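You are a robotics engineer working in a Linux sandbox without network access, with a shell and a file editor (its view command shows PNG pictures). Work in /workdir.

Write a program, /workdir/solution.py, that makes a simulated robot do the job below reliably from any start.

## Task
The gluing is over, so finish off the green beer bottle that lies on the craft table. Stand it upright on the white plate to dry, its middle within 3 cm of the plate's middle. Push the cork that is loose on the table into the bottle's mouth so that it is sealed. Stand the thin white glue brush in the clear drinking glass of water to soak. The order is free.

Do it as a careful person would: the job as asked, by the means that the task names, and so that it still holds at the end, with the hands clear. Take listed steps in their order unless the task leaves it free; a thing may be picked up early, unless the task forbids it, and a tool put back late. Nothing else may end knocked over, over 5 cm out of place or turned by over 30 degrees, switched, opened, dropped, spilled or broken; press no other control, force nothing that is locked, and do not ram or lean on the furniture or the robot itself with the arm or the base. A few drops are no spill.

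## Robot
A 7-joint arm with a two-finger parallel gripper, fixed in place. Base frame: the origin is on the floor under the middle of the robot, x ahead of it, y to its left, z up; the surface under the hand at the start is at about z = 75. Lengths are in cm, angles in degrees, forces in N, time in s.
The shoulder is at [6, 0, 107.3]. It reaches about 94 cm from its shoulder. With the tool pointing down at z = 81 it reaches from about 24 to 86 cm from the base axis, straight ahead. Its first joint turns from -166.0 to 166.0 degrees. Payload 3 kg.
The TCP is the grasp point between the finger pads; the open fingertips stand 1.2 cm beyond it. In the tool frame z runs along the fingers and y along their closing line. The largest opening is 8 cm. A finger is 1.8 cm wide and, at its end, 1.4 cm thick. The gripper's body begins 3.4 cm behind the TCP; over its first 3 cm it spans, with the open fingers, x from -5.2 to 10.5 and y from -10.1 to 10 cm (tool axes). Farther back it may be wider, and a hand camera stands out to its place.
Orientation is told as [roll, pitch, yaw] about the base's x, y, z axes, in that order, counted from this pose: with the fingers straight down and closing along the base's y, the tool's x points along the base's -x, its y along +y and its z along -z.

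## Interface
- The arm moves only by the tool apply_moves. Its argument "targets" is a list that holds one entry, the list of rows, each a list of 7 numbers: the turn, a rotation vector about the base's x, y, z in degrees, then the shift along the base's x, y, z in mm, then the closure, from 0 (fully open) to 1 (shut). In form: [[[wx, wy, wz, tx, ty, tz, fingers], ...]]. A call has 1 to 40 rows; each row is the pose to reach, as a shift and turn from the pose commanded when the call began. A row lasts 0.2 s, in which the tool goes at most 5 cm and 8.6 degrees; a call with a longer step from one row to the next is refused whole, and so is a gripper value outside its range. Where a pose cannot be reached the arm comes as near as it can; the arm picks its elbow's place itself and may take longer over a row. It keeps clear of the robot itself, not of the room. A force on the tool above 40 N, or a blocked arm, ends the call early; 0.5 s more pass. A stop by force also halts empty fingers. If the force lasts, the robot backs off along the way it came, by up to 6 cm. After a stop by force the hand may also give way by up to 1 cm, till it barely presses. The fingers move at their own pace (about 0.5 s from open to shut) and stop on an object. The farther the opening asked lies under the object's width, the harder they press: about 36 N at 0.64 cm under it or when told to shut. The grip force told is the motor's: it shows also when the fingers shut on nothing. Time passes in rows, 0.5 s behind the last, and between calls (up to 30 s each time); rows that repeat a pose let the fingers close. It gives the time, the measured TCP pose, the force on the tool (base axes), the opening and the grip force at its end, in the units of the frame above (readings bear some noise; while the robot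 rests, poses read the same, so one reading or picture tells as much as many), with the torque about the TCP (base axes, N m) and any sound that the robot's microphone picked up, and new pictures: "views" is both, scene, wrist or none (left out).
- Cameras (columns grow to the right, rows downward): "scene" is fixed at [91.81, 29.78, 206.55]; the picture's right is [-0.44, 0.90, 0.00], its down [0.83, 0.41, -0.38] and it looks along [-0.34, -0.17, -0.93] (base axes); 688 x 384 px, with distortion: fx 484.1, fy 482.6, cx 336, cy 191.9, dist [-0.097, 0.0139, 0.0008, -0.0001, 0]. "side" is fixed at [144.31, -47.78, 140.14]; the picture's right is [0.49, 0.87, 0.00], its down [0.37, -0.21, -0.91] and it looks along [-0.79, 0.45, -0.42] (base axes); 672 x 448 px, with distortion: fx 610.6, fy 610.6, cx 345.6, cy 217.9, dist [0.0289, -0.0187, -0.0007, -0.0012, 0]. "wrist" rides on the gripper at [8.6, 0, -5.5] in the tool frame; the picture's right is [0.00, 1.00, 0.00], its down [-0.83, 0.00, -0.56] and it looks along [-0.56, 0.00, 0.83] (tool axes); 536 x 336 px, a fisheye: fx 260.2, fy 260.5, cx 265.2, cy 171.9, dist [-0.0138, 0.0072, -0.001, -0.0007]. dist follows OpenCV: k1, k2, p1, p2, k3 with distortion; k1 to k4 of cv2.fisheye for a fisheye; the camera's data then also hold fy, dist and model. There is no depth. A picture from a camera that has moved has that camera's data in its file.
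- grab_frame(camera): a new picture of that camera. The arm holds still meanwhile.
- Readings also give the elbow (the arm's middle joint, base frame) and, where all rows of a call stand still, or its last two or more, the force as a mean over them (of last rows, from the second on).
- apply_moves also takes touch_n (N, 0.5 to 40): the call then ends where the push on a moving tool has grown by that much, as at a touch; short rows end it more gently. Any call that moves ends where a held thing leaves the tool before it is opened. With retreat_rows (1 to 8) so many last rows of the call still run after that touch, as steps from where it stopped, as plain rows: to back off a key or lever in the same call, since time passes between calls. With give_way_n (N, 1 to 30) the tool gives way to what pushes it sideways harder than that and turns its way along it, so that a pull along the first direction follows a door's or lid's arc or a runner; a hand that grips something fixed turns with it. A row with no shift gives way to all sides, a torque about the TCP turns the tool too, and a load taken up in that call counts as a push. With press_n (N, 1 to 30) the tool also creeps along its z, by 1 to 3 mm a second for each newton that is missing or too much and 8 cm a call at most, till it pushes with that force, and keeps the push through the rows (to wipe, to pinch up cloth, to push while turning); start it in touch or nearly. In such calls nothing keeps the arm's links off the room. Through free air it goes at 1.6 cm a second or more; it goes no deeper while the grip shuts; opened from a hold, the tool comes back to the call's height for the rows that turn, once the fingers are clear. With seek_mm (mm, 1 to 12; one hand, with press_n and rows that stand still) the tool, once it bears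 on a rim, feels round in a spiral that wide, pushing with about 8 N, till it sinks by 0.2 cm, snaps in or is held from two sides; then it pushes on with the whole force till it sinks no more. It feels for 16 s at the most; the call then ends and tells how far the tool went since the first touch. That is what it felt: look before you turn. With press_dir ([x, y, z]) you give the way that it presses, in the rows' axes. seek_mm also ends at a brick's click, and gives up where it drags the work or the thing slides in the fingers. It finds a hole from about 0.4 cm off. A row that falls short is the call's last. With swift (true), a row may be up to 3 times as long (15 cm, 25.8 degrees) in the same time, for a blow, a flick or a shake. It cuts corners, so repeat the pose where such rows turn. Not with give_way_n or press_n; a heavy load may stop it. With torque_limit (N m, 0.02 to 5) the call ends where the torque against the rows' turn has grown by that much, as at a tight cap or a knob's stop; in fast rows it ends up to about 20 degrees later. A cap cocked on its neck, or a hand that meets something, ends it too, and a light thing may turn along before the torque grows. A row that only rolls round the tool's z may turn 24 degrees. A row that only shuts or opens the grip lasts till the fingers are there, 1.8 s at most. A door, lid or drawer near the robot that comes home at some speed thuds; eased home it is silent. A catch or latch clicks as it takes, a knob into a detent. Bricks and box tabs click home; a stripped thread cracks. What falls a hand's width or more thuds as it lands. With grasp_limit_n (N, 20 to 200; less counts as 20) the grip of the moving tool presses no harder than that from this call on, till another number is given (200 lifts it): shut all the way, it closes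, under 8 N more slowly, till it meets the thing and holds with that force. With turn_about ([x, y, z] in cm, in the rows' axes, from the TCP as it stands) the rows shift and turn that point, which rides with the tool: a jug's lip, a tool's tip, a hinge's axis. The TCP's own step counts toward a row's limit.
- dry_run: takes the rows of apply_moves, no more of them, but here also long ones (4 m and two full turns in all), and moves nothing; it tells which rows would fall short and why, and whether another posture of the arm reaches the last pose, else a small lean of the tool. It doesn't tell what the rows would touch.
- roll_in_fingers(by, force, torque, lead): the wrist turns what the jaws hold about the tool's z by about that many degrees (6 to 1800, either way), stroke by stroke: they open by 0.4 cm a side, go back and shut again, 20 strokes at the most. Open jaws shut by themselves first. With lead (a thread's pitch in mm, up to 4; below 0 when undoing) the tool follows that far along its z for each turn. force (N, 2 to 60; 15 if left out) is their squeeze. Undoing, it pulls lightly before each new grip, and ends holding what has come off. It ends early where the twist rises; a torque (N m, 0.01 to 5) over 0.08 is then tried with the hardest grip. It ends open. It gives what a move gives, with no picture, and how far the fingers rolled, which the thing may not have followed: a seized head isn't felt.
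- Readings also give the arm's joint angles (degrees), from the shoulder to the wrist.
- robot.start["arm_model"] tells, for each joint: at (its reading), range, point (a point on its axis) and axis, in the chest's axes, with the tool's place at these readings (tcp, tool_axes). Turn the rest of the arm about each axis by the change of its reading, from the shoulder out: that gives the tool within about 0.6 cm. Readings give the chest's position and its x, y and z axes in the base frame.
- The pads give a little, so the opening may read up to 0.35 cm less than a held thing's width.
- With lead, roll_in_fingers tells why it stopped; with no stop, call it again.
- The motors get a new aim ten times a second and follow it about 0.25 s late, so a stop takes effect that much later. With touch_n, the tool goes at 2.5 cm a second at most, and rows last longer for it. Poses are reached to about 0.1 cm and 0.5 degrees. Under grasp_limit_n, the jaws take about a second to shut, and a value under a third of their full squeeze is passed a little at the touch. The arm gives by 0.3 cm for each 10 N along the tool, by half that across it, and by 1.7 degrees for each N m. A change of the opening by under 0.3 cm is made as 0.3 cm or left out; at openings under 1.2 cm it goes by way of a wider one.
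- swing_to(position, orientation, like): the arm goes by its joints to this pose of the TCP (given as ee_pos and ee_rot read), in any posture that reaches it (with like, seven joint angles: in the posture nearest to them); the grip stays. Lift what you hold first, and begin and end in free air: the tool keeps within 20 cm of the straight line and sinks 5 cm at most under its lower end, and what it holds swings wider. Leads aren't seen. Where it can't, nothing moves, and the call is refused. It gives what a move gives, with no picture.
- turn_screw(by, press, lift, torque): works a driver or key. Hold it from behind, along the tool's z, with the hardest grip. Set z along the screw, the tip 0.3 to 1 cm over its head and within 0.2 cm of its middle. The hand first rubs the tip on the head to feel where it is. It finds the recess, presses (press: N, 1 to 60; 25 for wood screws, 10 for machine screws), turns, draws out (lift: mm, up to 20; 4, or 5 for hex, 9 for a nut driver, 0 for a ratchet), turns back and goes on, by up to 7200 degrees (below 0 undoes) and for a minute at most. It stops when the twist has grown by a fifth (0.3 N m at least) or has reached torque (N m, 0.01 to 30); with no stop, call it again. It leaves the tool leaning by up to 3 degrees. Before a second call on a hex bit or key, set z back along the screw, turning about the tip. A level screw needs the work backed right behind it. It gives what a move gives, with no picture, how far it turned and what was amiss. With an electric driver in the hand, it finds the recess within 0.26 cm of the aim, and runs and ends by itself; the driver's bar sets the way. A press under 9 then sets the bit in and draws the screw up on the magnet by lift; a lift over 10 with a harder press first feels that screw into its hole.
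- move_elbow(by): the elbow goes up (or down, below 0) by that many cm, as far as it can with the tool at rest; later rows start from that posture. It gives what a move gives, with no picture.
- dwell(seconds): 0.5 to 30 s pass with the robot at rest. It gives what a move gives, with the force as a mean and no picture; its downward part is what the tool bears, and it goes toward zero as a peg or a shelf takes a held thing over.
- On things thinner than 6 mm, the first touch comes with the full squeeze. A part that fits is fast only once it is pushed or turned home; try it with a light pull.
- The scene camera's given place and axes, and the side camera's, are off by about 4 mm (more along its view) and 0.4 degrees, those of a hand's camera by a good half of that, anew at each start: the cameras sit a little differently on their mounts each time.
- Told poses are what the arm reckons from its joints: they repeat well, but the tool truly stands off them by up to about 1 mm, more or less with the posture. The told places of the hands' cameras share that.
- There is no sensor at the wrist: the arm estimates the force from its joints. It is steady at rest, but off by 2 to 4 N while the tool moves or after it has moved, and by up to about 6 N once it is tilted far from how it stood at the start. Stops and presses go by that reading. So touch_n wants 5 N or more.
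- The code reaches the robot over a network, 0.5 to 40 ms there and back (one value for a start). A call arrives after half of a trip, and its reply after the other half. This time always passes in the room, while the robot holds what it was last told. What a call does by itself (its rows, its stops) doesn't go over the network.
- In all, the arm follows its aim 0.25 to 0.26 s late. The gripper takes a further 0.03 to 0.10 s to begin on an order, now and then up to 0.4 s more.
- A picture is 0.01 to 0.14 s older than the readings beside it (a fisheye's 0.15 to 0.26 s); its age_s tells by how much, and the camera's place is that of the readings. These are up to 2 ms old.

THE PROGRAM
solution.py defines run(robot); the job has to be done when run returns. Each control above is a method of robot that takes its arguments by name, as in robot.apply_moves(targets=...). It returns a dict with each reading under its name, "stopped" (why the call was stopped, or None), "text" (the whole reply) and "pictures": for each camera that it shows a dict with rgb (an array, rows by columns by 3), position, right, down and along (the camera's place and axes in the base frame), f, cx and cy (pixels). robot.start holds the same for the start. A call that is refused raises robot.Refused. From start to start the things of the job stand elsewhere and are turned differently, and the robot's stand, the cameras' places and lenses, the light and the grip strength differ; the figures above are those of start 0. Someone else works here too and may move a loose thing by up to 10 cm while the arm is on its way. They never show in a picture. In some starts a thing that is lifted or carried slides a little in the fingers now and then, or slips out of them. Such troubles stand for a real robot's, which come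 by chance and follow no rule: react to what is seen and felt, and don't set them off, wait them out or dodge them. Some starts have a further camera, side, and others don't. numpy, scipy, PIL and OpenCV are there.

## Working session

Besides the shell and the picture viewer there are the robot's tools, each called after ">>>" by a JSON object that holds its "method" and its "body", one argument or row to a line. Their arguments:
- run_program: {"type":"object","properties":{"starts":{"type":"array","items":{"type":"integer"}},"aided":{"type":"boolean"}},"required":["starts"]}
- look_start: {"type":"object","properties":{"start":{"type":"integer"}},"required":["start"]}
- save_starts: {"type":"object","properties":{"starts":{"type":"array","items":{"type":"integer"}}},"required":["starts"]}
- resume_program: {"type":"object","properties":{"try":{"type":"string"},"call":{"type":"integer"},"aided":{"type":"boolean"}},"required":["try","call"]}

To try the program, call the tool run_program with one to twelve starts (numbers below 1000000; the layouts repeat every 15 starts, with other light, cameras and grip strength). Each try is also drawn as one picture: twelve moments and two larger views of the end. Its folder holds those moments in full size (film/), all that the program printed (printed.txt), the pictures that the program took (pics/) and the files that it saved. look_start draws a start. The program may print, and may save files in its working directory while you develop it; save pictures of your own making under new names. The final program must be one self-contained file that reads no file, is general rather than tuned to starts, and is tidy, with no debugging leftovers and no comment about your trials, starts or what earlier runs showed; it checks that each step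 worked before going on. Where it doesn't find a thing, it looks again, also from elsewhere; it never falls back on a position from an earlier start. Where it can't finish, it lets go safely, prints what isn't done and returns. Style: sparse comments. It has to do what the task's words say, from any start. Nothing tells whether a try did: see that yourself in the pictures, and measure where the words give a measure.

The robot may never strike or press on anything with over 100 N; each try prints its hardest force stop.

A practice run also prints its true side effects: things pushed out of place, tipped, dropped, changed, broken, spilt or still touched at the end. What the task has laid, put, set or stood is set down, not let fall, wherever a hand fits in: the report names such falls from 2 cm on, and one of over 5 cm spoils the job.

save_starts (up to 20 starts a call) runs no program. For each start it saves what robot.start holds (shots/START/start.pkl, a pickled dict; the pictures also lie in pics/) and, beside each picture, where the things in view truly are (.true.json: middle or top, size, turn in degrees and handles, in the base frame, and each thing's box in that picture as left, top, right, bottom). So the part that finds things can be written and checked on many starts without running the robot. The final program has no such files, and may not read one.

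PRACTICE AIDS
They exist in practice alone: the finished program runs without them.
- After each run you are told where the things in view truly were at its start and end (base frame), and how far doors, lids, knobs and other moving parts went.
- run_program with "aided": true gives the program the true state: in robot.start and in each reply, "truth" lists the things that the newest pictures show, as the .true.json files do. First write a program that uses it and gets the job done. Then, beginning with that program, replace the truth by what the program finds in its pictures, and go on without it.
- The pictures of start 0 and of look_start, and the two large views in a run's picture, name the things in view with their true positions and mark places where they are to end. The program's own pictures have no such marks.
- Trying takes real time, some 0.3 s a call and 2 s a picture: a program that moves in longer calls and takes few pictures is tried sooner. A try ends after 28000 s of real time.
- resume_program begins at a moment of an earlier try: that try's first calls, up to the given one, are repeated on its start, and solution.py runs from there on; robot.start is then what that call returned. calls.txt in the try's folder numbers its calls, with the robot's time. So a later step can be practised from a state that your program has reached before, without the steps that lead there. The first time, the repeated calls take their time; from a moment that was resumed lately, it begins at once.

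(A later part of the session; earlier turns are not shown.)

```bash
cd /workdir; cat src/70_job*
```

```text
# ---------------------------------------------------------------- ways to take and to put things

BOTTLE_BALANCE = 13.0


def carrying(held, R, foot, axis):
    """The pose near the tool axes R that puts the held thing there."""
    R = aligned(R, held.axis, axis)
    return Pose(foot - R @ held.foot, R)


def brush_grasps(brush):
    for along, lean, roll in product((14.5, 15.5, 13, 11.5), (-25, -15, -5), (0, -12, 12)):
        R = turn(brush.axis, roll) @ hand(azimuth(brush.axis), lean)
        grasp = Pose(brush.at(along) + 0.9 * unit(np.cross(brush.axis, R[:, 1])), R)
        yield Way(0.25 * abs(along - 14.5) + 0.03 * (lean + 25) + 0.08 * abs(roll), [grasp.raised(10), grasp])


def bottle_grasps(bottle):
    if bottle.upright:
        for yaw in range(0, 360, 15):
            grasp = Pose(bottle.at(BOTTLE_BALANCE + 1), hand(yaw, -90)).backed(0.6)
            yield Way(0, [grasp.backed(10), grasp])
    else:
        for lean in (0, -4):
            grasp = Pose(bottle.at(BOTTLE_BALANCE), hand(azimuth(-bottle.axis), lean)).raised(0.6)
            yield Way(-0.3 * lean, [grasp.raised(13), grasp])


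def cork_grasps(cork):
    """By its head if that can be done; else anyhow, to set it down where it can."""
    middle, lying = cork.at(CORK_LENGTH / 2), abs(cork.axis[2]) < 0.7
    for lean in (-26, -15) if lying else ():
        grasp = Pose(cork.at(2.9) + 0.65 * UP, hand(azimuth(cork.axis), lean))
        yield Way(0.05 * (lean + 26), [grasp.raised(8), grasp])
    for yaw, lean in product(range(0, 360, 20), (15, 5, 25, 31) if cork.axis[2] > -0.7 else (25, 31)):
        R = hand(bearing(middle) + yaw, lean)
        grasp = Pose(middle + (0.8 if lying else 1.4) * UP - 0.5 * R[:, 2] * [1, 1, 0], R)
        yield Way(8 * lying + 0.02 * abs(lean - 15), [grasp.backed(2).raised(4.5), grasp])


def by_its_head(cork):
    return cork.axis[2] < -0.1 and cork.foot @ cork.axis < -2.4


def down_again(pose, cost=0.0):
    return Way(cost, [pose.raised(7), pose, pose.backed(7)])


def onto_open_table(room, pose):
    """Like this pose, at places that are roomy and easy to reach."""
    places, roomy = room.grid[::5, ::5], room.elbow_room[::5, ::5]
    handy = (roomy > 4) & (np.abs(level_gap(places, SHOULDER) - 55) < 15)
    for p, space in zip(places[handy], roomy[handy]):
        R = turn(UP, bearing(p) - bearing(pose.p)) @ pose.R
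        yield down_again(Pose(at_height(p, pose.p[2]), R), 0.5 * max(15 - space, 0) + 0.06 * level_gap(p, pose.p))


def into_glass(held, glass):
    for yaw, tilt in product(range(0, 360, 20), (24, 14)):
        axis = turn(heading(yaw + 90), tilt) @ UP
        down = carrying(held, hand(yaw, 45), glass.at(GLASS_FLOOR) - 0.085 * tilt * heading(yaw), axis)
        over = carrying(held, down.R, glass.at(GLASS_HEIGHT + 2), axis)
        yield Way(0.05 * (24 - tilt), [over.shifted(-9 * heading(yaw)), over, down, down.backed(6)])


def onto_plate(held, plate):
    for yaw in range(0, 360, 10):
        down = carrying(held, hand(yaw, -90), plate.at(PLATE_FLOOR), UP)
        yield Way(0, [down.raised(7), down, down.backed(8)])


def over_mouth(held, mouth):
    for yaw in range(0, 360, 20):
        over = carrying(held, hand(bearing(mouth) + yaw, 15), mouth, UP)
        yield Way(0, [over.raised(3.5), over.raised(0.5)])


def onto_cork(top):
    for yaw, lean in product(range(0, 360, 30), (0, 12, 24)):
        R = hand(bearing(top) + yaw, lean)
        press = Pose(top - R @ [0.6 * np.sign(lean), 0, 1.2], R)
        yield Way(0.03 * lean, [press.raised(2.5), press])


# Ways to take it, the opening before and with it, and where its middle is along its axis.
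Grip = namedtuple("Grip", "ways opening width middle")
GRIPS = {"brush": Grip(brush_grasps, 1.6, (0.2, 1.0), BRUSH_LENGTH / 2),
         "bottle": Grip(bottle_grasps, WIDE_OPEN, (6.8, 7.8), BOTTLE_LENGTH / 2),
         "cork": Grip(cork_grasps, 4.8, (1.4, 3.9), CORK_LENGTH / 2)}


# ---------------------------------------------------------------- the job

class Job:
    TRIES = 5

    def __init__(self, robot):
        self.arm = Arm(robot)
        self.troubles = (Setback, robot.Refused)
        self.things = {}
        self.overview, self.surveys = None, 0
        self.taken_from = None
        self.pressed = False

    def known(self, name):
        if name not in self.things:
            raise Setback(f"the {name} is not in sight")
        return self.things[name]

    def begin(self, ways, touching=None):
        """Go to the first pose of the best way, and tell its poses."""
        room = self.arm.room
        room.furnish({name: thing for name, thing in self.things.items() if name != touching})
        poses, goal = self.arm.plan(ways)
        if touching:
            room.furnish(self.things)
        self.arm.travel(goal)
        return poses

    def survey(self):
        """Look over the whole table from above everything on it, from other places each time."""
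        arm = self.arm
        views, shots = [arm.look("scene")], []
        arm.room = arm.room or Room(views, {})
        arm.set_fingers(WIDE_OPEN)
        near = arm.room.grid[arm.room.top & (level_gap(arm.room.grid, SHOULDER) < 88)]
        edge = (4, 12, 8)[self.surveys % 3]
        bearings = np.linspace(*np.percentile(bearing(near), [edge, 100 - edge]).clip(-95, 95), 4)
        if abs(bearings[0] - bearing(arm.pose.p)) > abs(bearings[-1] - bearing(arm.pose.p)):
            bearings = bearings[::-1]
        self.surveys += 1
        for i, (yaw, radius) in enumerate([(b, 35 + edge) for b in bearings] + [(b, 66) for b in bearings[::-1]]):
            self.begin(Way(0.05 * abs(off) + 0.1 * abs(out),
                           [Pose(at_height(SHOULDER, 111) + (radius + out) * heading(yaw + off), hand(yaw, edge - 12))])
                       for off, out in product((0, -10, 10, -20, 20), (0, -6, 6)))
            shots.append((arm.look(), arm.pose))
            if i in (0, 3):
                views.append(arm.look("scene"))
        eye = locate_hand_camera([view for view, _ in shots], arm.pose)
        if eye is not None:
            arm.eye = eye
        for view, pose in shots:
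            view.eye = pose.p + pose.R @ arm.eye
            views.append(view)
        grid, _, top = table_cells(views)
        self.overview = Search(views, grid[top].min(0), grid[top].max(0))
        for name in ("plate", "glass", "bottle", "brush"):
            last = self.things.get(name)
            if not (name == "brush" and last and last.axis[2] > 0.5):
                self.note(name, self.overview.find(name, last))
        arm.room = Room(views, self.things)

    def note(self, name, found):
        """Keep the best placing of a thing; it is forgotten if there is none."""
        self.things.pop(name, None)
        if found:
            self.things[name] = found[0]
        return self.things.get(name)

    def update(self, name, views, near, last=None):
        radius = 16 if name in ("glass", "cork") else 24
        return self.note(name, Search.around(views, near, radius).find(name, last))

    def inspect(self, p, distance, lean):
        """Two close pictures of a place, from different sides."""
        views = []
        for side in sorted((-35, 35), key=lambda side: self.arm.pose.R[:, 0] @ heading(bearing(p) + side)):
            self.begin(Way(0.02 * abs(yaw) + 0.03 * abs(more) + 3 * (far - 1),
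                           [self.arm.viewpoint(p, hand(bearing(p) + side + yaw, lean + more), far * distance)])
                       for yaw, more, far in product((0, -20, 20), (0, -15, 15), (1, 1.25, 1.6)))
            views.append(self.arm.look())
        return views

    def confirm(self, name, places, distance, lean):
        """Look closely at each place till the thing is found."""
        for p in places:
            views = self.inspect(p, distance, lean)
            if self.update(name, views, p):
                return views
        raise Setback(f"the {name} is not in sight")

    def approach(self, name):
        """Hover over a thing till it is seen where it was expected; tells the grasp and the way in."""
        grip = GRIPS[name]
        for _ in range(4):
            before = self.known(name)
            hover, grasp = self.begin(grip.ways(before), touching=name)
            views, way_in = [self.arm.look()], unit(grasp.p - hover.p)
            if name == "cork":  # one view is too little to place the cork anew
                if CORK.fit(views, before, LEVEL, span=0.15, pull=0.2).score < 0.25:
                    raise Setback("the cork is not where it was")
                return grasp, way_in
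            self.update(name, views, before.at(grip.middle), before)
            thing = self.known(name)
            if level_gap(thing.at(grip.middle), before.at(grip.middle)) < 1.2 and thing.axis @ before.axis > 0.99:
                return carrying(before.seen_from(grasp), grasp.R, thing.foot, thing.axis), way_in
        raise Setback(f"the {name} does not keep still")

    def pick(self, name):
        """Lift a thing; tells how it lies in the tool's frame."""
        arm, grip = self.arm, GRIPS[name]
        arm.set_fingers(grip.opening)
        grasp, way_in = self.approach(name)
        arm.move(grasp.shifted(-(1.5 + grip.width[1] / 2) * way_in))
        if name == "brush":
            there = arm.feel(grasp.raised(-0.3), 0.2, 6) < 0.75
            arm.move(arm.pose.raised(0.12))
        else:
            there = arm.feel(grasp, 0.4, 8) < 0.9
        if there:
            arm.set_fingers(0)
        if not there or not grip.width[0] < arm.opening < grip.width[1]:
            arm.set_fingers(grip.opening)
            arm.move(grasp.shifted(-8 * way_in))
            raise Setback(f"the fingers missed the {name}" if there else f"something is in the way at the {name}")
        held = self.things.pop(name).seen_from(arm.pose)
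        held = Thing(held.foot * [1, 0, 1], unit(held.axis * [1, 0, 1]))
        arm.load = np.array([[*held.at(t), radius] for t, radius, _ in DISCS[name]])
        arm.load_width, self.taken_from = arm.opening, arm.pose
        arm.move(arm.pose.raised(7))
        return held

    def set_down(self, ways):
        arm = self.arm
        _, down, _ = self.begin(ways)
        arm.move(down.raised(2.5))
        arm.feel(down.raised(-1.2), 0.2, 7)
        arm.set_fingers(min(arm.opening + 1.5, WIDE_OPEN))
        arm.move(arm.pose.backed(7), 1.0)

    def put_back(self):
        if self.arm.load_width:
            self.set_down([down_again(self.taken_from, -5), *onto_open_table(self.arm.room, self.taken_from)])

    def check_hold(self, outline, held, view, slides, **how):
        """How the held thing lies now, should it have slid or swivelled between the fingers."""
        pose = self.arm.pose
        thing, closing = held.carried_to(pose), pose.R[:, 1]
        across = np.cross(closing, thing.axis)
        seen = outline.fit([view], thing, np.diag(slides) @ [thing.axis, across, closing],
                           [1.5 * closing, 0.3 * across], pivot=-held.foot @ held.axis, fine=0.02, **how)
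        return seen.seen_from(pose) if seen.score > 0.3 else held

    def brush_soaks(self):
        glasses = self.overview.find("glass", self.things.get("glass"), least=0.1)
        glasses = [self.things["glass"], *glasses] if "glass" in self.things else glasses
        views = self.confirm("glass", [glass.at(GLASS_HEIGHT) for glass in glasses], 26, 0)
        brush = brush_in_glass(views, self.things["glass"])
        if brush.score > 0.22:
            self.things["brush"] = brush
        elif "brush" in self.things and self.things["brush"].axis[2] > 0.5:
            del self.things["brush"]
        return brush.score > 0.22

    def soak_brush(self):
        arm = self.arm
        held = self.pick("brush")
        for _ in range(4):
            before = self.known("glass")
            _, over, down, _ = self.begin(into_glass(held, before), touching="glass")
            if not self.update("glass", [arm.look()], before.foot, before):
                self.confirm("glass", [before.at(GLASS_HEIGHT)], 36, 10)
            elif level_gap(self.things["glass"].foot, before.foot) < 0.8:
                break
        else:
            raise Setback("the glass does not keep still")
        arm.move(over)
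        if arm.feel(down, 0.5, 8) > 3:
            arm.move(over)
            raise Setback("the brush did not go into the glass")
        arm.set_fingers(2.4)
        self.things["brush"] = held.carried_to(arm.pose)
        arm.move(arm.pose.backed(6))

    def bottle_stands(self):
        bottle, plate = self.known("bottle"), self.known("plate")
        if not bottle.upright:
            return False
        views = self.inspect((bottle.at(24) + plate.foot) / 2, 40, 10)
        bottle = self.update("bottle", views, bottle.foot, bottle)
        plate = self.update("plate", views, plate.foot, plate)
        return bool(bottle and plate and bottle.upright and level_gap(bottle.foot, plate.foot) < 2.4)

    def stand_bottle(self):
        arm = self.arm
        plate = self.known("plate")
        held = self.pick("bottle")
        for _ in range(4):
            _, down, _ = self.begin(onto_plate(held, plate), touching="plate")
            held = self.check_hold(HELD_BOTTLE, held, arm.look(at_load=True), (1, 0.1, 0.05), span=0.6)
            views = [arm.look(camera) for camera in arm.fixed_cameras]
            seen = Search.around(views, plate.foot, 24).find("plate", plate, least=0.4)
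            if seen and level_gap(seen[0].foot, plate.foot) > 1.8:
                plate = self.note("plate", seen)
            elif angle_between(arm.pose.R @ held.axis, UP) < 4:
                break
        down = carrying(held, down.R, plate.at(PLATE_FLOOR), UP)
        arm.move(down.raised(3), 1.0)
        if not 0.3 < arm.feel(down.raised(-1.8), 0.2, 8) < 2.9:
            arm.move(down.raised(7))
            raise Setback("the bottle did not come to rest on the plate's floor")
        arm.set_fingers(WIDE_OPEN)
        self.things["bottle"] = Thing(plate.at(PLATE_FLOOR), UP)
        arm.move(arm.pose.backed(8), 1.0)

    def cork_in_mouth(self):
        bottle = self.known("bottle")
        if not bottle.upright:
            raise Setback("the bottle is not standing")
        views = self.inspect(bottle.at(BOTTLE_LENGTH), 16, 15)
        empty = votes(views, "green", bottle.at(BOTTLE_LENGTH - 0.1)[None])[0] > 0.4
        outline = NECK if empty else CORKED_NECK
        seen = outline.fit(views, bottle, np.diag([1, 1, 0.5]), span=0.5, fine=0.02, pull=0.02)
        if seen.score < 0.25 or np.linalg.norm(seen.foot - bottle.foot) > 1:
            raise Setback("the bottle's neck is not where it was")
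        self.things["bottle"] = seen
        return not empty

    def bottle_sealed(self):
        return self.pressed and self.cork_in_mouth()

    def cork_places(self):
        """Specks from the survey that are seen again from high above; only then may the hand go low."""
        for p in self.overview.cork_spots(3):
            yield from sorted(Search.around(self.inspect(p, 42, 10), p, 16).cork_spots(2),
                              key=lambda spot: level_gap(spot, p))

    def fetch_cork(self):
        places = self.cork_places()
        for _ in range(4):
            self.confirm("cork", (at_height(p, TABLE + 1.5) for p in places), 18, 15)
            held = self.pick("cork")
            if by_its_head(held):
                return held
            p, R = self.taken_from
            if (R @ held.axis)[2] < -0.7 and p[2] > TABLE + 2.5:  # it stood on its head: lay it over
                R = turn(R[:, 1], 52) @ R
            self.set_down(onto_open_table(self.arm.room, Pose(p, R)))
            places = [self.arm.pose.backed(-7).p]
        raise Setback("the cork could not be taken by its head")

    def insert_cork(self, held):
        arm, bottle = self.arm, self.known("bottle")
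        for sideways, ahead in product((0, 0.25, -0.25), (0, 0.25, -0.25, 0.5, -0.5)):
            self.begin(over_mouth(held, bottle.at(BOTTLE_LENGTH)))
            view = arm.look(at_load=True)
            held = self.check_hold(CORK, held, view, (1, 0.4, 0.4), span=0.3, pull=0.03)
            seen = NECK.fit([view], bottle, LEVEL, span=0.4, fine=0.02)
            if seen.score < 0.12 or level_gap(seen.foot, bottle.foot) > 1.2:
                raise Setback("the bottle's neck is not where it was")
            mouth = bottle.at(BOTTLE_LENGTH) + ((seen.foot - bottle.foot) / 2).clip(-0.1, 0.1)
            mouth += sideways * arm.pose.R[:, 1] + ahead * np.cross(arm.pose.R[:, 1], UP)
            over = carrying(held, arm.pose.R, mouth, UP)
            arm.move(over.raised(1.2), 1.0)
            arm.move(over.raised(0.6), 1.0)
            if arm.feel(over.raised(-1.4), 0.15, 7) < 0.7:
                arm.set_fingers(4)
                arm.move(arm.pose.raised(4))
                return
            arm.move(over.raised(3.5))
        raise Setback("the cork did not go into the mouth")

    def press_cork(self):
        arm = self.arm
        arm.set_fingers(0)
        for force in (22, 32):
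            _, press = self.begin(onto_cork(self.known("bottle").at(CORKED_LENGTH)))
            reply = arm.line(press.raised(-2), 0.15, touch_n=force)
            height = arm.pose.p[2] - press.p[2]
            arm.move(arm.pose.raised(5))
            if abs(height) < 0.6 and ("snap" in reply["text"] or force > 30):
                return
        raise Setback("the cork did not go home")

    def cork_bottle(self):
        self.pressed = False
        if not self.cork_in_mouth():
            self.insert_cork(self.fetch_cork())
        self.press_cork()
        self.pressed = True

    def attempt(self, step, holds):
        """Do a step till the pictures show that it holds, with a new survey after each setback."""
        for setbacks in range(self.TRIES):
            self.arm.variety = 0.3 * setbacks
            try:
                self.put_back()
                if self.overview is None:
                    self.survey()
                if not holds():
                    step()
                    if not holds():
                        raise Setback("it does not look done")
                return True
            except self.troubles as trouble:
                print(f"{step.__name__}: {trouble}")
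                self.overview = None
        return False

    def let_go(self):
        """Put back what is still held, or failing that lower it onto what lies below."""
        arm = self.arm
        with suppress(*self.troubles):
            self.put_back()
        with suppress(*self.troubles):
            if arm.load_width:
                arm.feel(Pose(at_height(arm.pose.p, TABLE), arm.pose.R), 1.0)
                arm.set_fingers(WIDE_OPEN)
                arm.move(arm.pose.backed(7), 1.0)


def run(robot):
    job = Job(robot)
    for _ in range(2):  # the second round makes sure that everything still holds
        soaks = job.attempt(job.soak_brush, job.brush_soaks)
        stands = job.attempt(job.stand_bottle, job.bottle_stands)
        sealed = stands and job.attempt(job.cork_bottle, job.bottle_sealed)
    job.let_go()
    undone = [what for what, done in (("the brush is not standing in the glass", soaks),
                                      ("the bottle is not standing on the plate's middle", stands),
                                      ("the bottle is not corked", sealed)) if not done]
    print("Not done: " + "; ".join(undone) if undone else "Done.")
```

```bash
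cd /workdir; cat src/10_geom.py src/20_kin.py src/50_room.py src/60_arm.py
```

```text
"""Soak the glue brush, stand the beer bottle on the plate and cork it. Lengths in cm."""
from collections import namedtuple
from contextlib import suppress
from functools import cached_property
from itertools import product

import cv2
import numpy as np
from scipy import ndimage, optimize
from scipy.sparse import csgraph
from scipy.spatial.transform import Rotation

TABLE = 75.0
UP = np.array([0.0, 0.0, 1.0])
SHOULDER = np.array([6.0, 0.0, 107.3])
MAST = np.array([-17.0, 15.0, TABLE])
REACH = 98.0
FINGERS_DOWN = np.diag([-1.0, 1.0, -1.0])
WIDE_OPEN = 8.0


class Setback(Exception):
    """A step did not work out; the program looks again and retries."""


# ---------------------------------------------------------------- geometry

class Pose(namedtuple("Pose", "p R")):
    def shifted(self, by):
        return Pose(self.p + by, self.R)

    def raised(self, by):
        return self.shifted(by * UP)

    def backed(self, by):
        return self.shifted(-by * self.R[:, 2])


def unit(v):
    v = np.asarray(v, float)
    return v / (np.linalg.norm(v, axis=-1, keepdims=True) + 1e-12)


def turn(axis, degrees):
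    return Rotation.from_rotvec(unit(axis) * np.radians(degrees)).as_matrix()


def heading(degrees):
    a = np.radians(degrees)
    return np.stack([np.cos(a), np.sin(a), 0 * a], -1)


def azimuth(v):
    return np.degrees(np.arctan2(v[..., 1], v[..., 0]))


def bearing(p):
    return azimuth(p - SHOULDER)


def angle_between(a, b):
    return np.degrees(np.arccos(np.clip(unit(a) @ unit(b), -1, 1)))


def level_gap(a, b):
    return np.linalg.norm((a - b)[..., :2], axis=-1)


def at_height(p, z):
    return np.array([p[0], p[1], z])


def hand(yaw, lean=0.0):
    """Tool axes with the fingers leaning toward yaw; the camera trails behind them."""
    return turn(UP, yaw) @ turn([0, 1, 0], -lean) @ FINGERS_DOWN


def aligned(R, local, wanted):
    """R, turned the least so that this direction of the tool's points the wanted way."""
    return turn(np.cross(R @ local, wanted), angle_between(R @ local, wanted)) @ R


def between(a, b, count):
    """Evenly spaced poses after a, up to b."""
    spin = Rotation.from_matrix(b.R @ a.R.T).as_rotvec()
    return [Pose(a.p + (b.p - a.p) * t, Rotation.from_rotvec(spin * t).as_matrix() @ a.R)
            for t in np.arange(1, count + 1) / count]


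# ---------------------------------------------------------------- the arm's shape

class Kinematics:
    # Balls round the hand (tool x, y, z, radius) and the forearm (along it, sideways, radius).
    HAND = np.array([(0, y, -5.4, 2.1) for y in np.linspace(-8.2, 8.2, 8)]
                    + [(0, y, -8, 3) for y in np.linspace(-7.2, 7.2, 6)]
                    + [(0, 0, z, 4.8) for z in (-13.5, -17, -20.7, -24.7)]
                    + [(-3.5, 0, -5.8, 2.6), (9.2, 0, -6.4, 2.2), (5.5, 0, -8.2, 1.3),
                       (0, -7, -12.5, 2.8), (0, 7, -11.5, 2.2)])
    FOREARM = np.array([(0, 0, 5), (0, 4, 5), (0, 8, 5.3), (-6, 8.5, 4.5), (-11, 8, 4), (-16, 6, 4.3),
                        (-21, 2, 5.5), (-26, 0, 6), (-32, 0, 6), (-38, 0, 6)])

    def __init__(self, start):
        model = start["arm_model"]
        chest, frame = np.array(start["chest position"]), np.array(start["chest axes"])
        self.zero = np.radians(model["at"])
        self.low, self.high = np.radians(model["range"]).T
        self.points = np.array(model["point"]) @ frame + chest
        self.axes = unit(np.array(model["axis"]) @ frame)
        self.tcp = np.array(model["tcp"]) @ frame + chest
        self.tool = Rotation.from_matrix((np.array(model["tool_axes"]) @ frame).T).as_matrix()
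        self.skews = [np.cross(np.eye(3), a) for a in self.axes]

    def forward(self, q):
        """TCP, tool axes, joint points and joint axes for each row of q."""
        q = (np.atleast_2d(q) - self.zero)[..., None, None]
        R, t = np.tile(np.eye(3), (len(q), 1, 1)), np.zeros((len(q), 3))
        points, axes = [], []
        for i, K in enumerate(self.skews):
            points.append(R @ self.points[i] + t)
            axes.append(R @ self.axes[i])
            R = R @ (np.eye(3) + np.sin(q[:, i]) * K + (1 - np.cos(q[:, i])) * (K @ K))
            t = points[-1] - R @ self.points[i]
        return R @ self.tcp + t, R @ self.tool, np.stack(points, 1), np.stack(axes, 1)

    def solve(self, q, p, R, steps):
        """Least joint motion from each row of q to its pose, and which rows got there."""
        for i in range(steps + 1):
            tcp, tool, points, axes = self.forward(q)
            error = np.c_[(p - tcp) / 30, Rotation.from_matrix(R @ tool.transpose(0, 2, 1)).as_rotvec()]
            size = np.linalg.norm(error, axis=1)
            if i == steps or size.max() < 1e-4:
                return q, size < 3e-3
            J = np.concatenate([np.cross(axes, tcp[:, None] - points) / 30, axes], 2)
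            dq = (J @ np.linalg.solve(J.transpose(0, 2, 1) @ J + 1e-3 * np.eye(6), error[..., None]))[..., 0]
            dq /= np.maximum(1, np.abs(dq).max(1, keepdims=True) / 0.4)
            q = np.clip(q + dq, self.low, self.high)

    def balls(self, q, extra):
        """Centres and radii of balls that cover the extra ones (tool frame) and the arm."""
        tcp, tool, points, axes = self.forward(q)
        local = np.r_[extra, self.HAND]
        wrist, elbow = points[:, 5:6], points[:, 3:4]
        centres = [tcp[:, None] + local[:, :3] @ tool.transpose(0, 2, 1),
                   (wrist + (tcp - 20.7 * tool[:, :, 2])[:, None]) / 2,
                   wrist + self.FOREARM[:, :2] @ axes[:, 4:6],
                   elbow + np.array([[-6.0], [0.0], [6.0]]) * axes[:, 3:4]]
        return np.concatenate(centres, 1), np.r_[local[:, 3], 5.3, self.FOREARM[:, 2], 6.5, 6.5, 6.5]

    def strain(self, q):
        """A cost for postures near a joint's end, nearly stretched, folded or leaning back."""
        slack = np.degrees(np.minimum(q - self.low, self.high - q))
        d = np.degrees(q)
        over = np.c_[16 - slack, 45 - d[:, 3], d[:, 5] - 135, -40 - d[:, 1], (np.abs(d[:, 2]) - 50) / 4]
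        return (np.maximum(over, 0) ** 2).sum(1) / 64


def finger_balls(opening):
    return np.array([(0, side * (opening / 2 + out), z, r) for side in (-1, 1)
                     for out, z, r in ((0.7, 0.2, 1.0), (1.6, -2, 1.3))])


# ---------------------------------------------------------------- what is in the way

# Each thing as a row of discs: place along its axis, radius, and height above that place.
DISCS = {"plate": [(0, PLATE_RADIUS, PLATE_HEIGHT)],
         "glass": [(0, GLASS_RADIUS + 0.3, GLASS_HEIGHT)],
         "bottle": [(t, 3.8, 3.8) for t in (3, 5, 8, 11, 14, 17)] + [(21, 2.4, 2.4), (24, 2.2, 2), (27, 1.3, 1)],
         "brush": [(t, 0.8, 0.5) for t in np.linspace(0.5, BRUSH_LENGTH - 0.5, 13)],
         "cork": [(1, 1.1, 1), (2.2, 1.1, 1)]}


def table_cells(views):
    """A 1 cm grid round the table, where bare wood shows on it, and where the table's top is."""
    span = np.arange(-105.0, 106.0)
    grid = np.stack(np.meshgrid(span, span, [TABLE], indexing="ij"), -1)[:, :, 0]
    bare = votes(views, "wood", grid) > 0.4 * votes(views, "clear", grid) + 0.1
    labels, count = ndimage.label(ndimage.binary_opening(bare))
    if not count:
        raise Setback("the table is not in sight")
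    largest = labels == np.bincount(labels[labels > 0]).argmax()
    yaw = cv2.minAreaRect(np.argwhere(largest).astype(np.float32))[2]
    top = np.ones(bare.shape, bool)
    for way in (heading(yaw), heading(yaw + 90)):
        strip = (grid @ way + 200).astype(int)
        filled = ndimage.uniform_filter1d(1.0 * np.bincount(strip[largest], minlength=400), 3)
        inside = np.flatnonzero(filled > 0.25 * filled.max())
        top &= (strip >= inside[0]) & (strip <= inside[-1])
    box = ndimage.find_objects(cv2.dilate(top.astype(np.uint8), disc(12)))[0]
    return grid[box], bare[box], top[box]


class Room:
    """Heights of the clutter, carved down to where the pictures show table or floor behind it."""
    TALLEST = 30

    def __init__(self, views, things):
        self.grid, bare, self.top = table_cells(views)
        self.clutter = 1.0 * (self.top & ~bare)
        solid = ndimage.binary_erosion(self.top, iterations=2) & ~bare
        for height in range(1, self.TALLEST + 1):
            self.clutter[solid] = height
            points = self.grid[solid] + height * UP
            solid[solid] = votes(views, "wood", points) + (height > 3) * votes(views, "floor", points) < 0.9
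        self.clutter[self.heights(things, 1.0) > 0] = 0
        self.to_clutter = self.distances(self.clutter)
        self.furnish(things)

    def heights(self, things, margin):
        heights = np.zeros(self.top.shape)
        for name, thing in things.items():
            for t, radius, rise in DISCS[name]:
                under = level_gap(self.grid, thing.at(t)) < radius + margin
                heights = np.maximum(heights, under * (thing.at(t)[2] + rise - TABLE))
        return heights

    @staticmethod
    def distances(heights):
        return ndimage.distance_transform_edt(np.arange(48) + 0.5 > heights[..., None]) - 0.5

    def furnish(self, things):
        """Count these things as obstacles too, in place of the ones before."""
        heights = self.heights(things, 0.0)
        self.to_things = self.distances(heights) if heights.max() > 0.5 else self.to_clutter + 99
        self.elbow_room = ndimage.distance_transform_edt(self.top & (heights + self.clutter < 1.5))

    def gaps(self, centres, radii):
        """Free space round these balls. The carving overstates the clutter, so overlap with it counts less."""
        at = np.moveaxis(centres - self.grid[0, 0] - 0.5 * UP, -1, 0)
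        things, clutter = (ndimage.map_coordinates(field, at, order=1, mode="nearest") - radii
                           for field in (self.to_things, self.to_clutter))
        clutter = np.minimum(clutter, level_gap(centres, MAST) - 6 - radii)
        return np.minimum(things, np.maximum(clutter, clutter / 8))


# ---------------------------------------------------------------- moving

# A way to do something: what speaks against it, and the poses it goes through in straight lines.
Way = namedtuple("Way", "cost poses")


class Arm:
    MARGIN = 4.0

    def __init__(self, robot):
        self.robot, self.model = robot, Kinematics(robot.start)
        self.room = None
        self.variety, self.rng = 0.0, np.random.default_rng(0)
        self.closure = 0.0
        self.load, self.load_width = np.zeros((0, 4)), 0.0
        self.take(robot.start)
        view = View(robot.start["pictures"]["wrist"])
        self.eye, self.gaze = (view.eye - self.pose.p) @ self.pose.R, view.axes[2] @ self.pose.R
        self.fixed_cameras = [name for name in robot.start["pictures"] if name != "wrist"]

    def take(self, reply):
        R = Rotation.from_euler("xyz", reply["ee_rot"], degrees=True).as_matrix() @ FINGERS_DOWN
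        self.pose, self.q = Pose(np.array(reply["ee_pos"], float), R), np.radians(reply["joint angles"])
        self.opening = reply["opening"]
        if self.opening < 0.5 * self.load_width:
            self.unload()
            raise Setback("it slipped out of the fingers")
        return reply

    def unload(self):
        self.load, self.load_width = np.zeros((0, 4)), 0.0

    def tips(self):
        return np.r_[finger_balls(self.opening), self.load]

    def look(self, camera="wrist", at_load=False):
        view = View(self.robot.grab_frame(camera=camera)["pictures"][camera])
        tips = finger_balls(self.opening) if at_load else self.tips()
        if camera == "wrist":
            view.eye = self.pose.p + self.pose.R @ self.eye
            view.hide(self.pose.p + tips[:, :3] @ self.pose.R.T, tips[:, 3] + (-0.1 if at_load else 0.3))
            view.clear[int(0.88 * len(view.clear)):] = 0
        else:
            centres, radii = self.model.balls(self.q, tips)
            view.hide(centres[0], radii + 1.0)
        return view

    def viewpoint(self, p, R, distance):
        return Pose(p - R @ (self.eye + distance * self.gaze), R)

    def rows(self, poses, **limits):
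        rows = [[*Rotation.from_matrix(pose.R @ self.pose.R.T).as_rotvec(degrees=True),
                 *(10 * (pose.p - self.pose.p)), self.closure] for pose in poses]
        return self.take(self.robot.apply_moves(targets=[np.array(rows).tolist()], **limits))

    def line(self, pose, step, **limits):
        degrees = np.degrees(Rotation.from_matrix(pose.R @ self.pose.R.T).magnitude())
        count = np.ceil(max(np.linalg.norm(pose.p - self.pose.p) / step, degrees / 5, 1))
        return self.rows(between(self.pose, pose, int(min(count, 40))), **limits)

    def move(self, pose, step=2.0):
        if self.line(pose, step)["stopped"]:
            raise Setback("the arm met something")

    def feel(self, pose, step=0.4, force=7.0):
        """Move till something is touched; tells how much of the way is left."""
        self.line(pose, step, touch_n=force)
        return np.linalg.norm(pose.p - self.pose.p)

    def set_fingers(self, opening):
        self.unload()
        self.closure = 1 - opening / WIDE_OPEN
        if abs(opening - self.opening) > 0.1:
            self.rows([self.pose] * 4)

    def swing(self, goal):
        start = self.q
        count = int(np.ceil(np.degrees(np.abs(goal - start)[:6].max()) / 50 + 1e-6))
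        for q in np.linspace(start, goal, count + 1)[1:]:
            tcp, tool, _, _ = self.model.forward(q)
            angles = Rotation.from_matrix(tool[0] @ FINGERS_DOWN).as_euler("xyz", degrees=True)
            reply = self.robot.swing_to(position=tcp[0].tolist(), orientation=angles.tolist(),
                                        like=np.degrees(q).tolist())
            if self.take(reply)["stopped"] or np.linalg.norm(self.pose.p - tcp[0]) > 1.5:
                raise Setback("the arm did not get through")

    def gaps(self, q, at_work):
        """Free space round each ball of the arm; at work the fingers may come near things."""
        tips = self.tips()
        centres, radii = self.model.balls(q, tips)
        gaps, table = self.room.gaps(centres, radii), 3 * (centres[..., 2] - TABLE - radii)
        n = len(tips)
        column = np.maximum(level_gap(centres[:, :n], SHOULDER) - 14, centres[:, :n, 2] - SHOULDER[2] - 15)
        gaps[:, :n] = np.minimum(gaps[:, :n], column - radii[:n])
        if at_work:
            gaps[:, :n], table[:, :n] = np.maximum(3 * gaps[:, :n] + 1.5, 0), np.inf
        return np.minimum(gaps, table)

    def crowding(self, gaps):
        return (np.maximum(1 - gaps / self.MARGIN, 0) ** 2 + np.maximum(1 - gaps, 0) ** 2).sum(-1)

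    def plan(self, ways):
        """The poses of the best of these ways, and the posture in which to begin it."""
        ways = list(ways)
        if not ways:
            raise Setback("there is no place for it")
        tracks = [way.poses[:1] + [pose for a, b in zip(way.poses, way.poses[1:]) for pose in between(a, b, 3)]
                  for way in ways]
        p, R = (np.array([[pose[i] for pose in track] for track in tracks]) for i in (0, 1))
        shapes = np.radians([[-0.5 * out, 20, out, 105, twist, 70, roll]
                             for out, twist, roll in product((-45, 0, 45), (-80, 0, 80), (-110, 0, 110))])
        q = np.concatenate([np.r_[[self.q], shapes + np.radians(bearing(first)) * np.eye(7)[0]] for first in p[:, 0]])
        which = np.repeat(np.arange(len(ways)), len(shapes) + 1)
        first, strain, gaps = None, np.zeros(len(q)), np.full((len(q), 1), np.inf)
        for i in range(p.shape[1]):
            q, ok = self.model.solve(q, p[which, i], R[which, i], 8 if i else 40)
            if not ok.any():
                raise Setback("it is out of reach")
            first, q, which = (first if i else q)[ok], q[ok], which[ok]
            strain, gaps = np.maximum(strain[ok], self.model.strain(q)), np.minimum(gaps[ok], self.gaps(q, i > 0))
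        cost = np.array([way.cost + self.variety * self.rng.random() for way in ways])[which]
        cost += strain + self.crowding(gaps) + 0.15 * np.linalg.norm(first - self.q, axis=1)
        cost[gaps.min(1) < -1] = np.inf
        best = cost.argmin()
        if cost[best] > 80:
            raise Setback("there is no room for the hand")
        return ways[which[best]].poses, first[best]

    def route(self, goal):
        """Postures to swing through on the way to the goal, well clear of everything."""
        ends = np.linspace(self.q, goal, 3)
        tcp, tool, _, _ = self.model.forward(ends)
        nodes = [ends[[0, 2]]] + [ends - np.radians(back) * np.eye(7)[1] for back in (12, 25, 40)]
        for up, inward in ((5, 0), (12, 0), (22, 0), (32, 0), (8, 12), (20, 18), (32, 18)):
            q, ok = self.model.solve(ends, tcp + up * UP - inward * heading(bearing(tcp)), tool, 30)
            nodes.append(q[ok])
        nodes = np.concatenate(nodes)
        strain = np.r_[0, 0, self.model.strain(nodes[2:])]
        a, b = np.triu_indices(len(nodes), 1)
        gaps = self.gaps(np.linspace(nodes[a], nodes[b], 30, axis=1).reshape(-1, 7), False).reshape(len(a), 30, -1)
        least = gaps.min((1, 2))
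        length = np.linalg.norm((nodes[a] - nodes[b]) * [1, 1, 1, 1, 0.5, 0.5, 0.3], axis=1)
        cost = 0.15 + length * (1 + 25 * self.crowding(gaps).mean(1)) + 20 * np.maximum(1.5 - least, 0)
        passable = (least > min(self.gaps(nodes[:2], False).min() - 0.5, -1)) & (np.maximum(strain[a], strain[b]) < 4)
        graph = np.zeros((len(nodes), len(nodes)))
        graph[a, b] = passable * (cost + strain[a] + strain[b])
        _, toward = csgraph.dijkstra(graph, directed=False, indices=1, return_predecessors=True)
        if toward[0] < 0:
            raise Setback("there is no free way there")
        path = [toward[0]]
        while path[-1] != 1:
            path.append(toward[path[-1]])
        return nodes[path]

    def travel(self, goal):
        for q in self.route(goal):
            self.swing(q)
```

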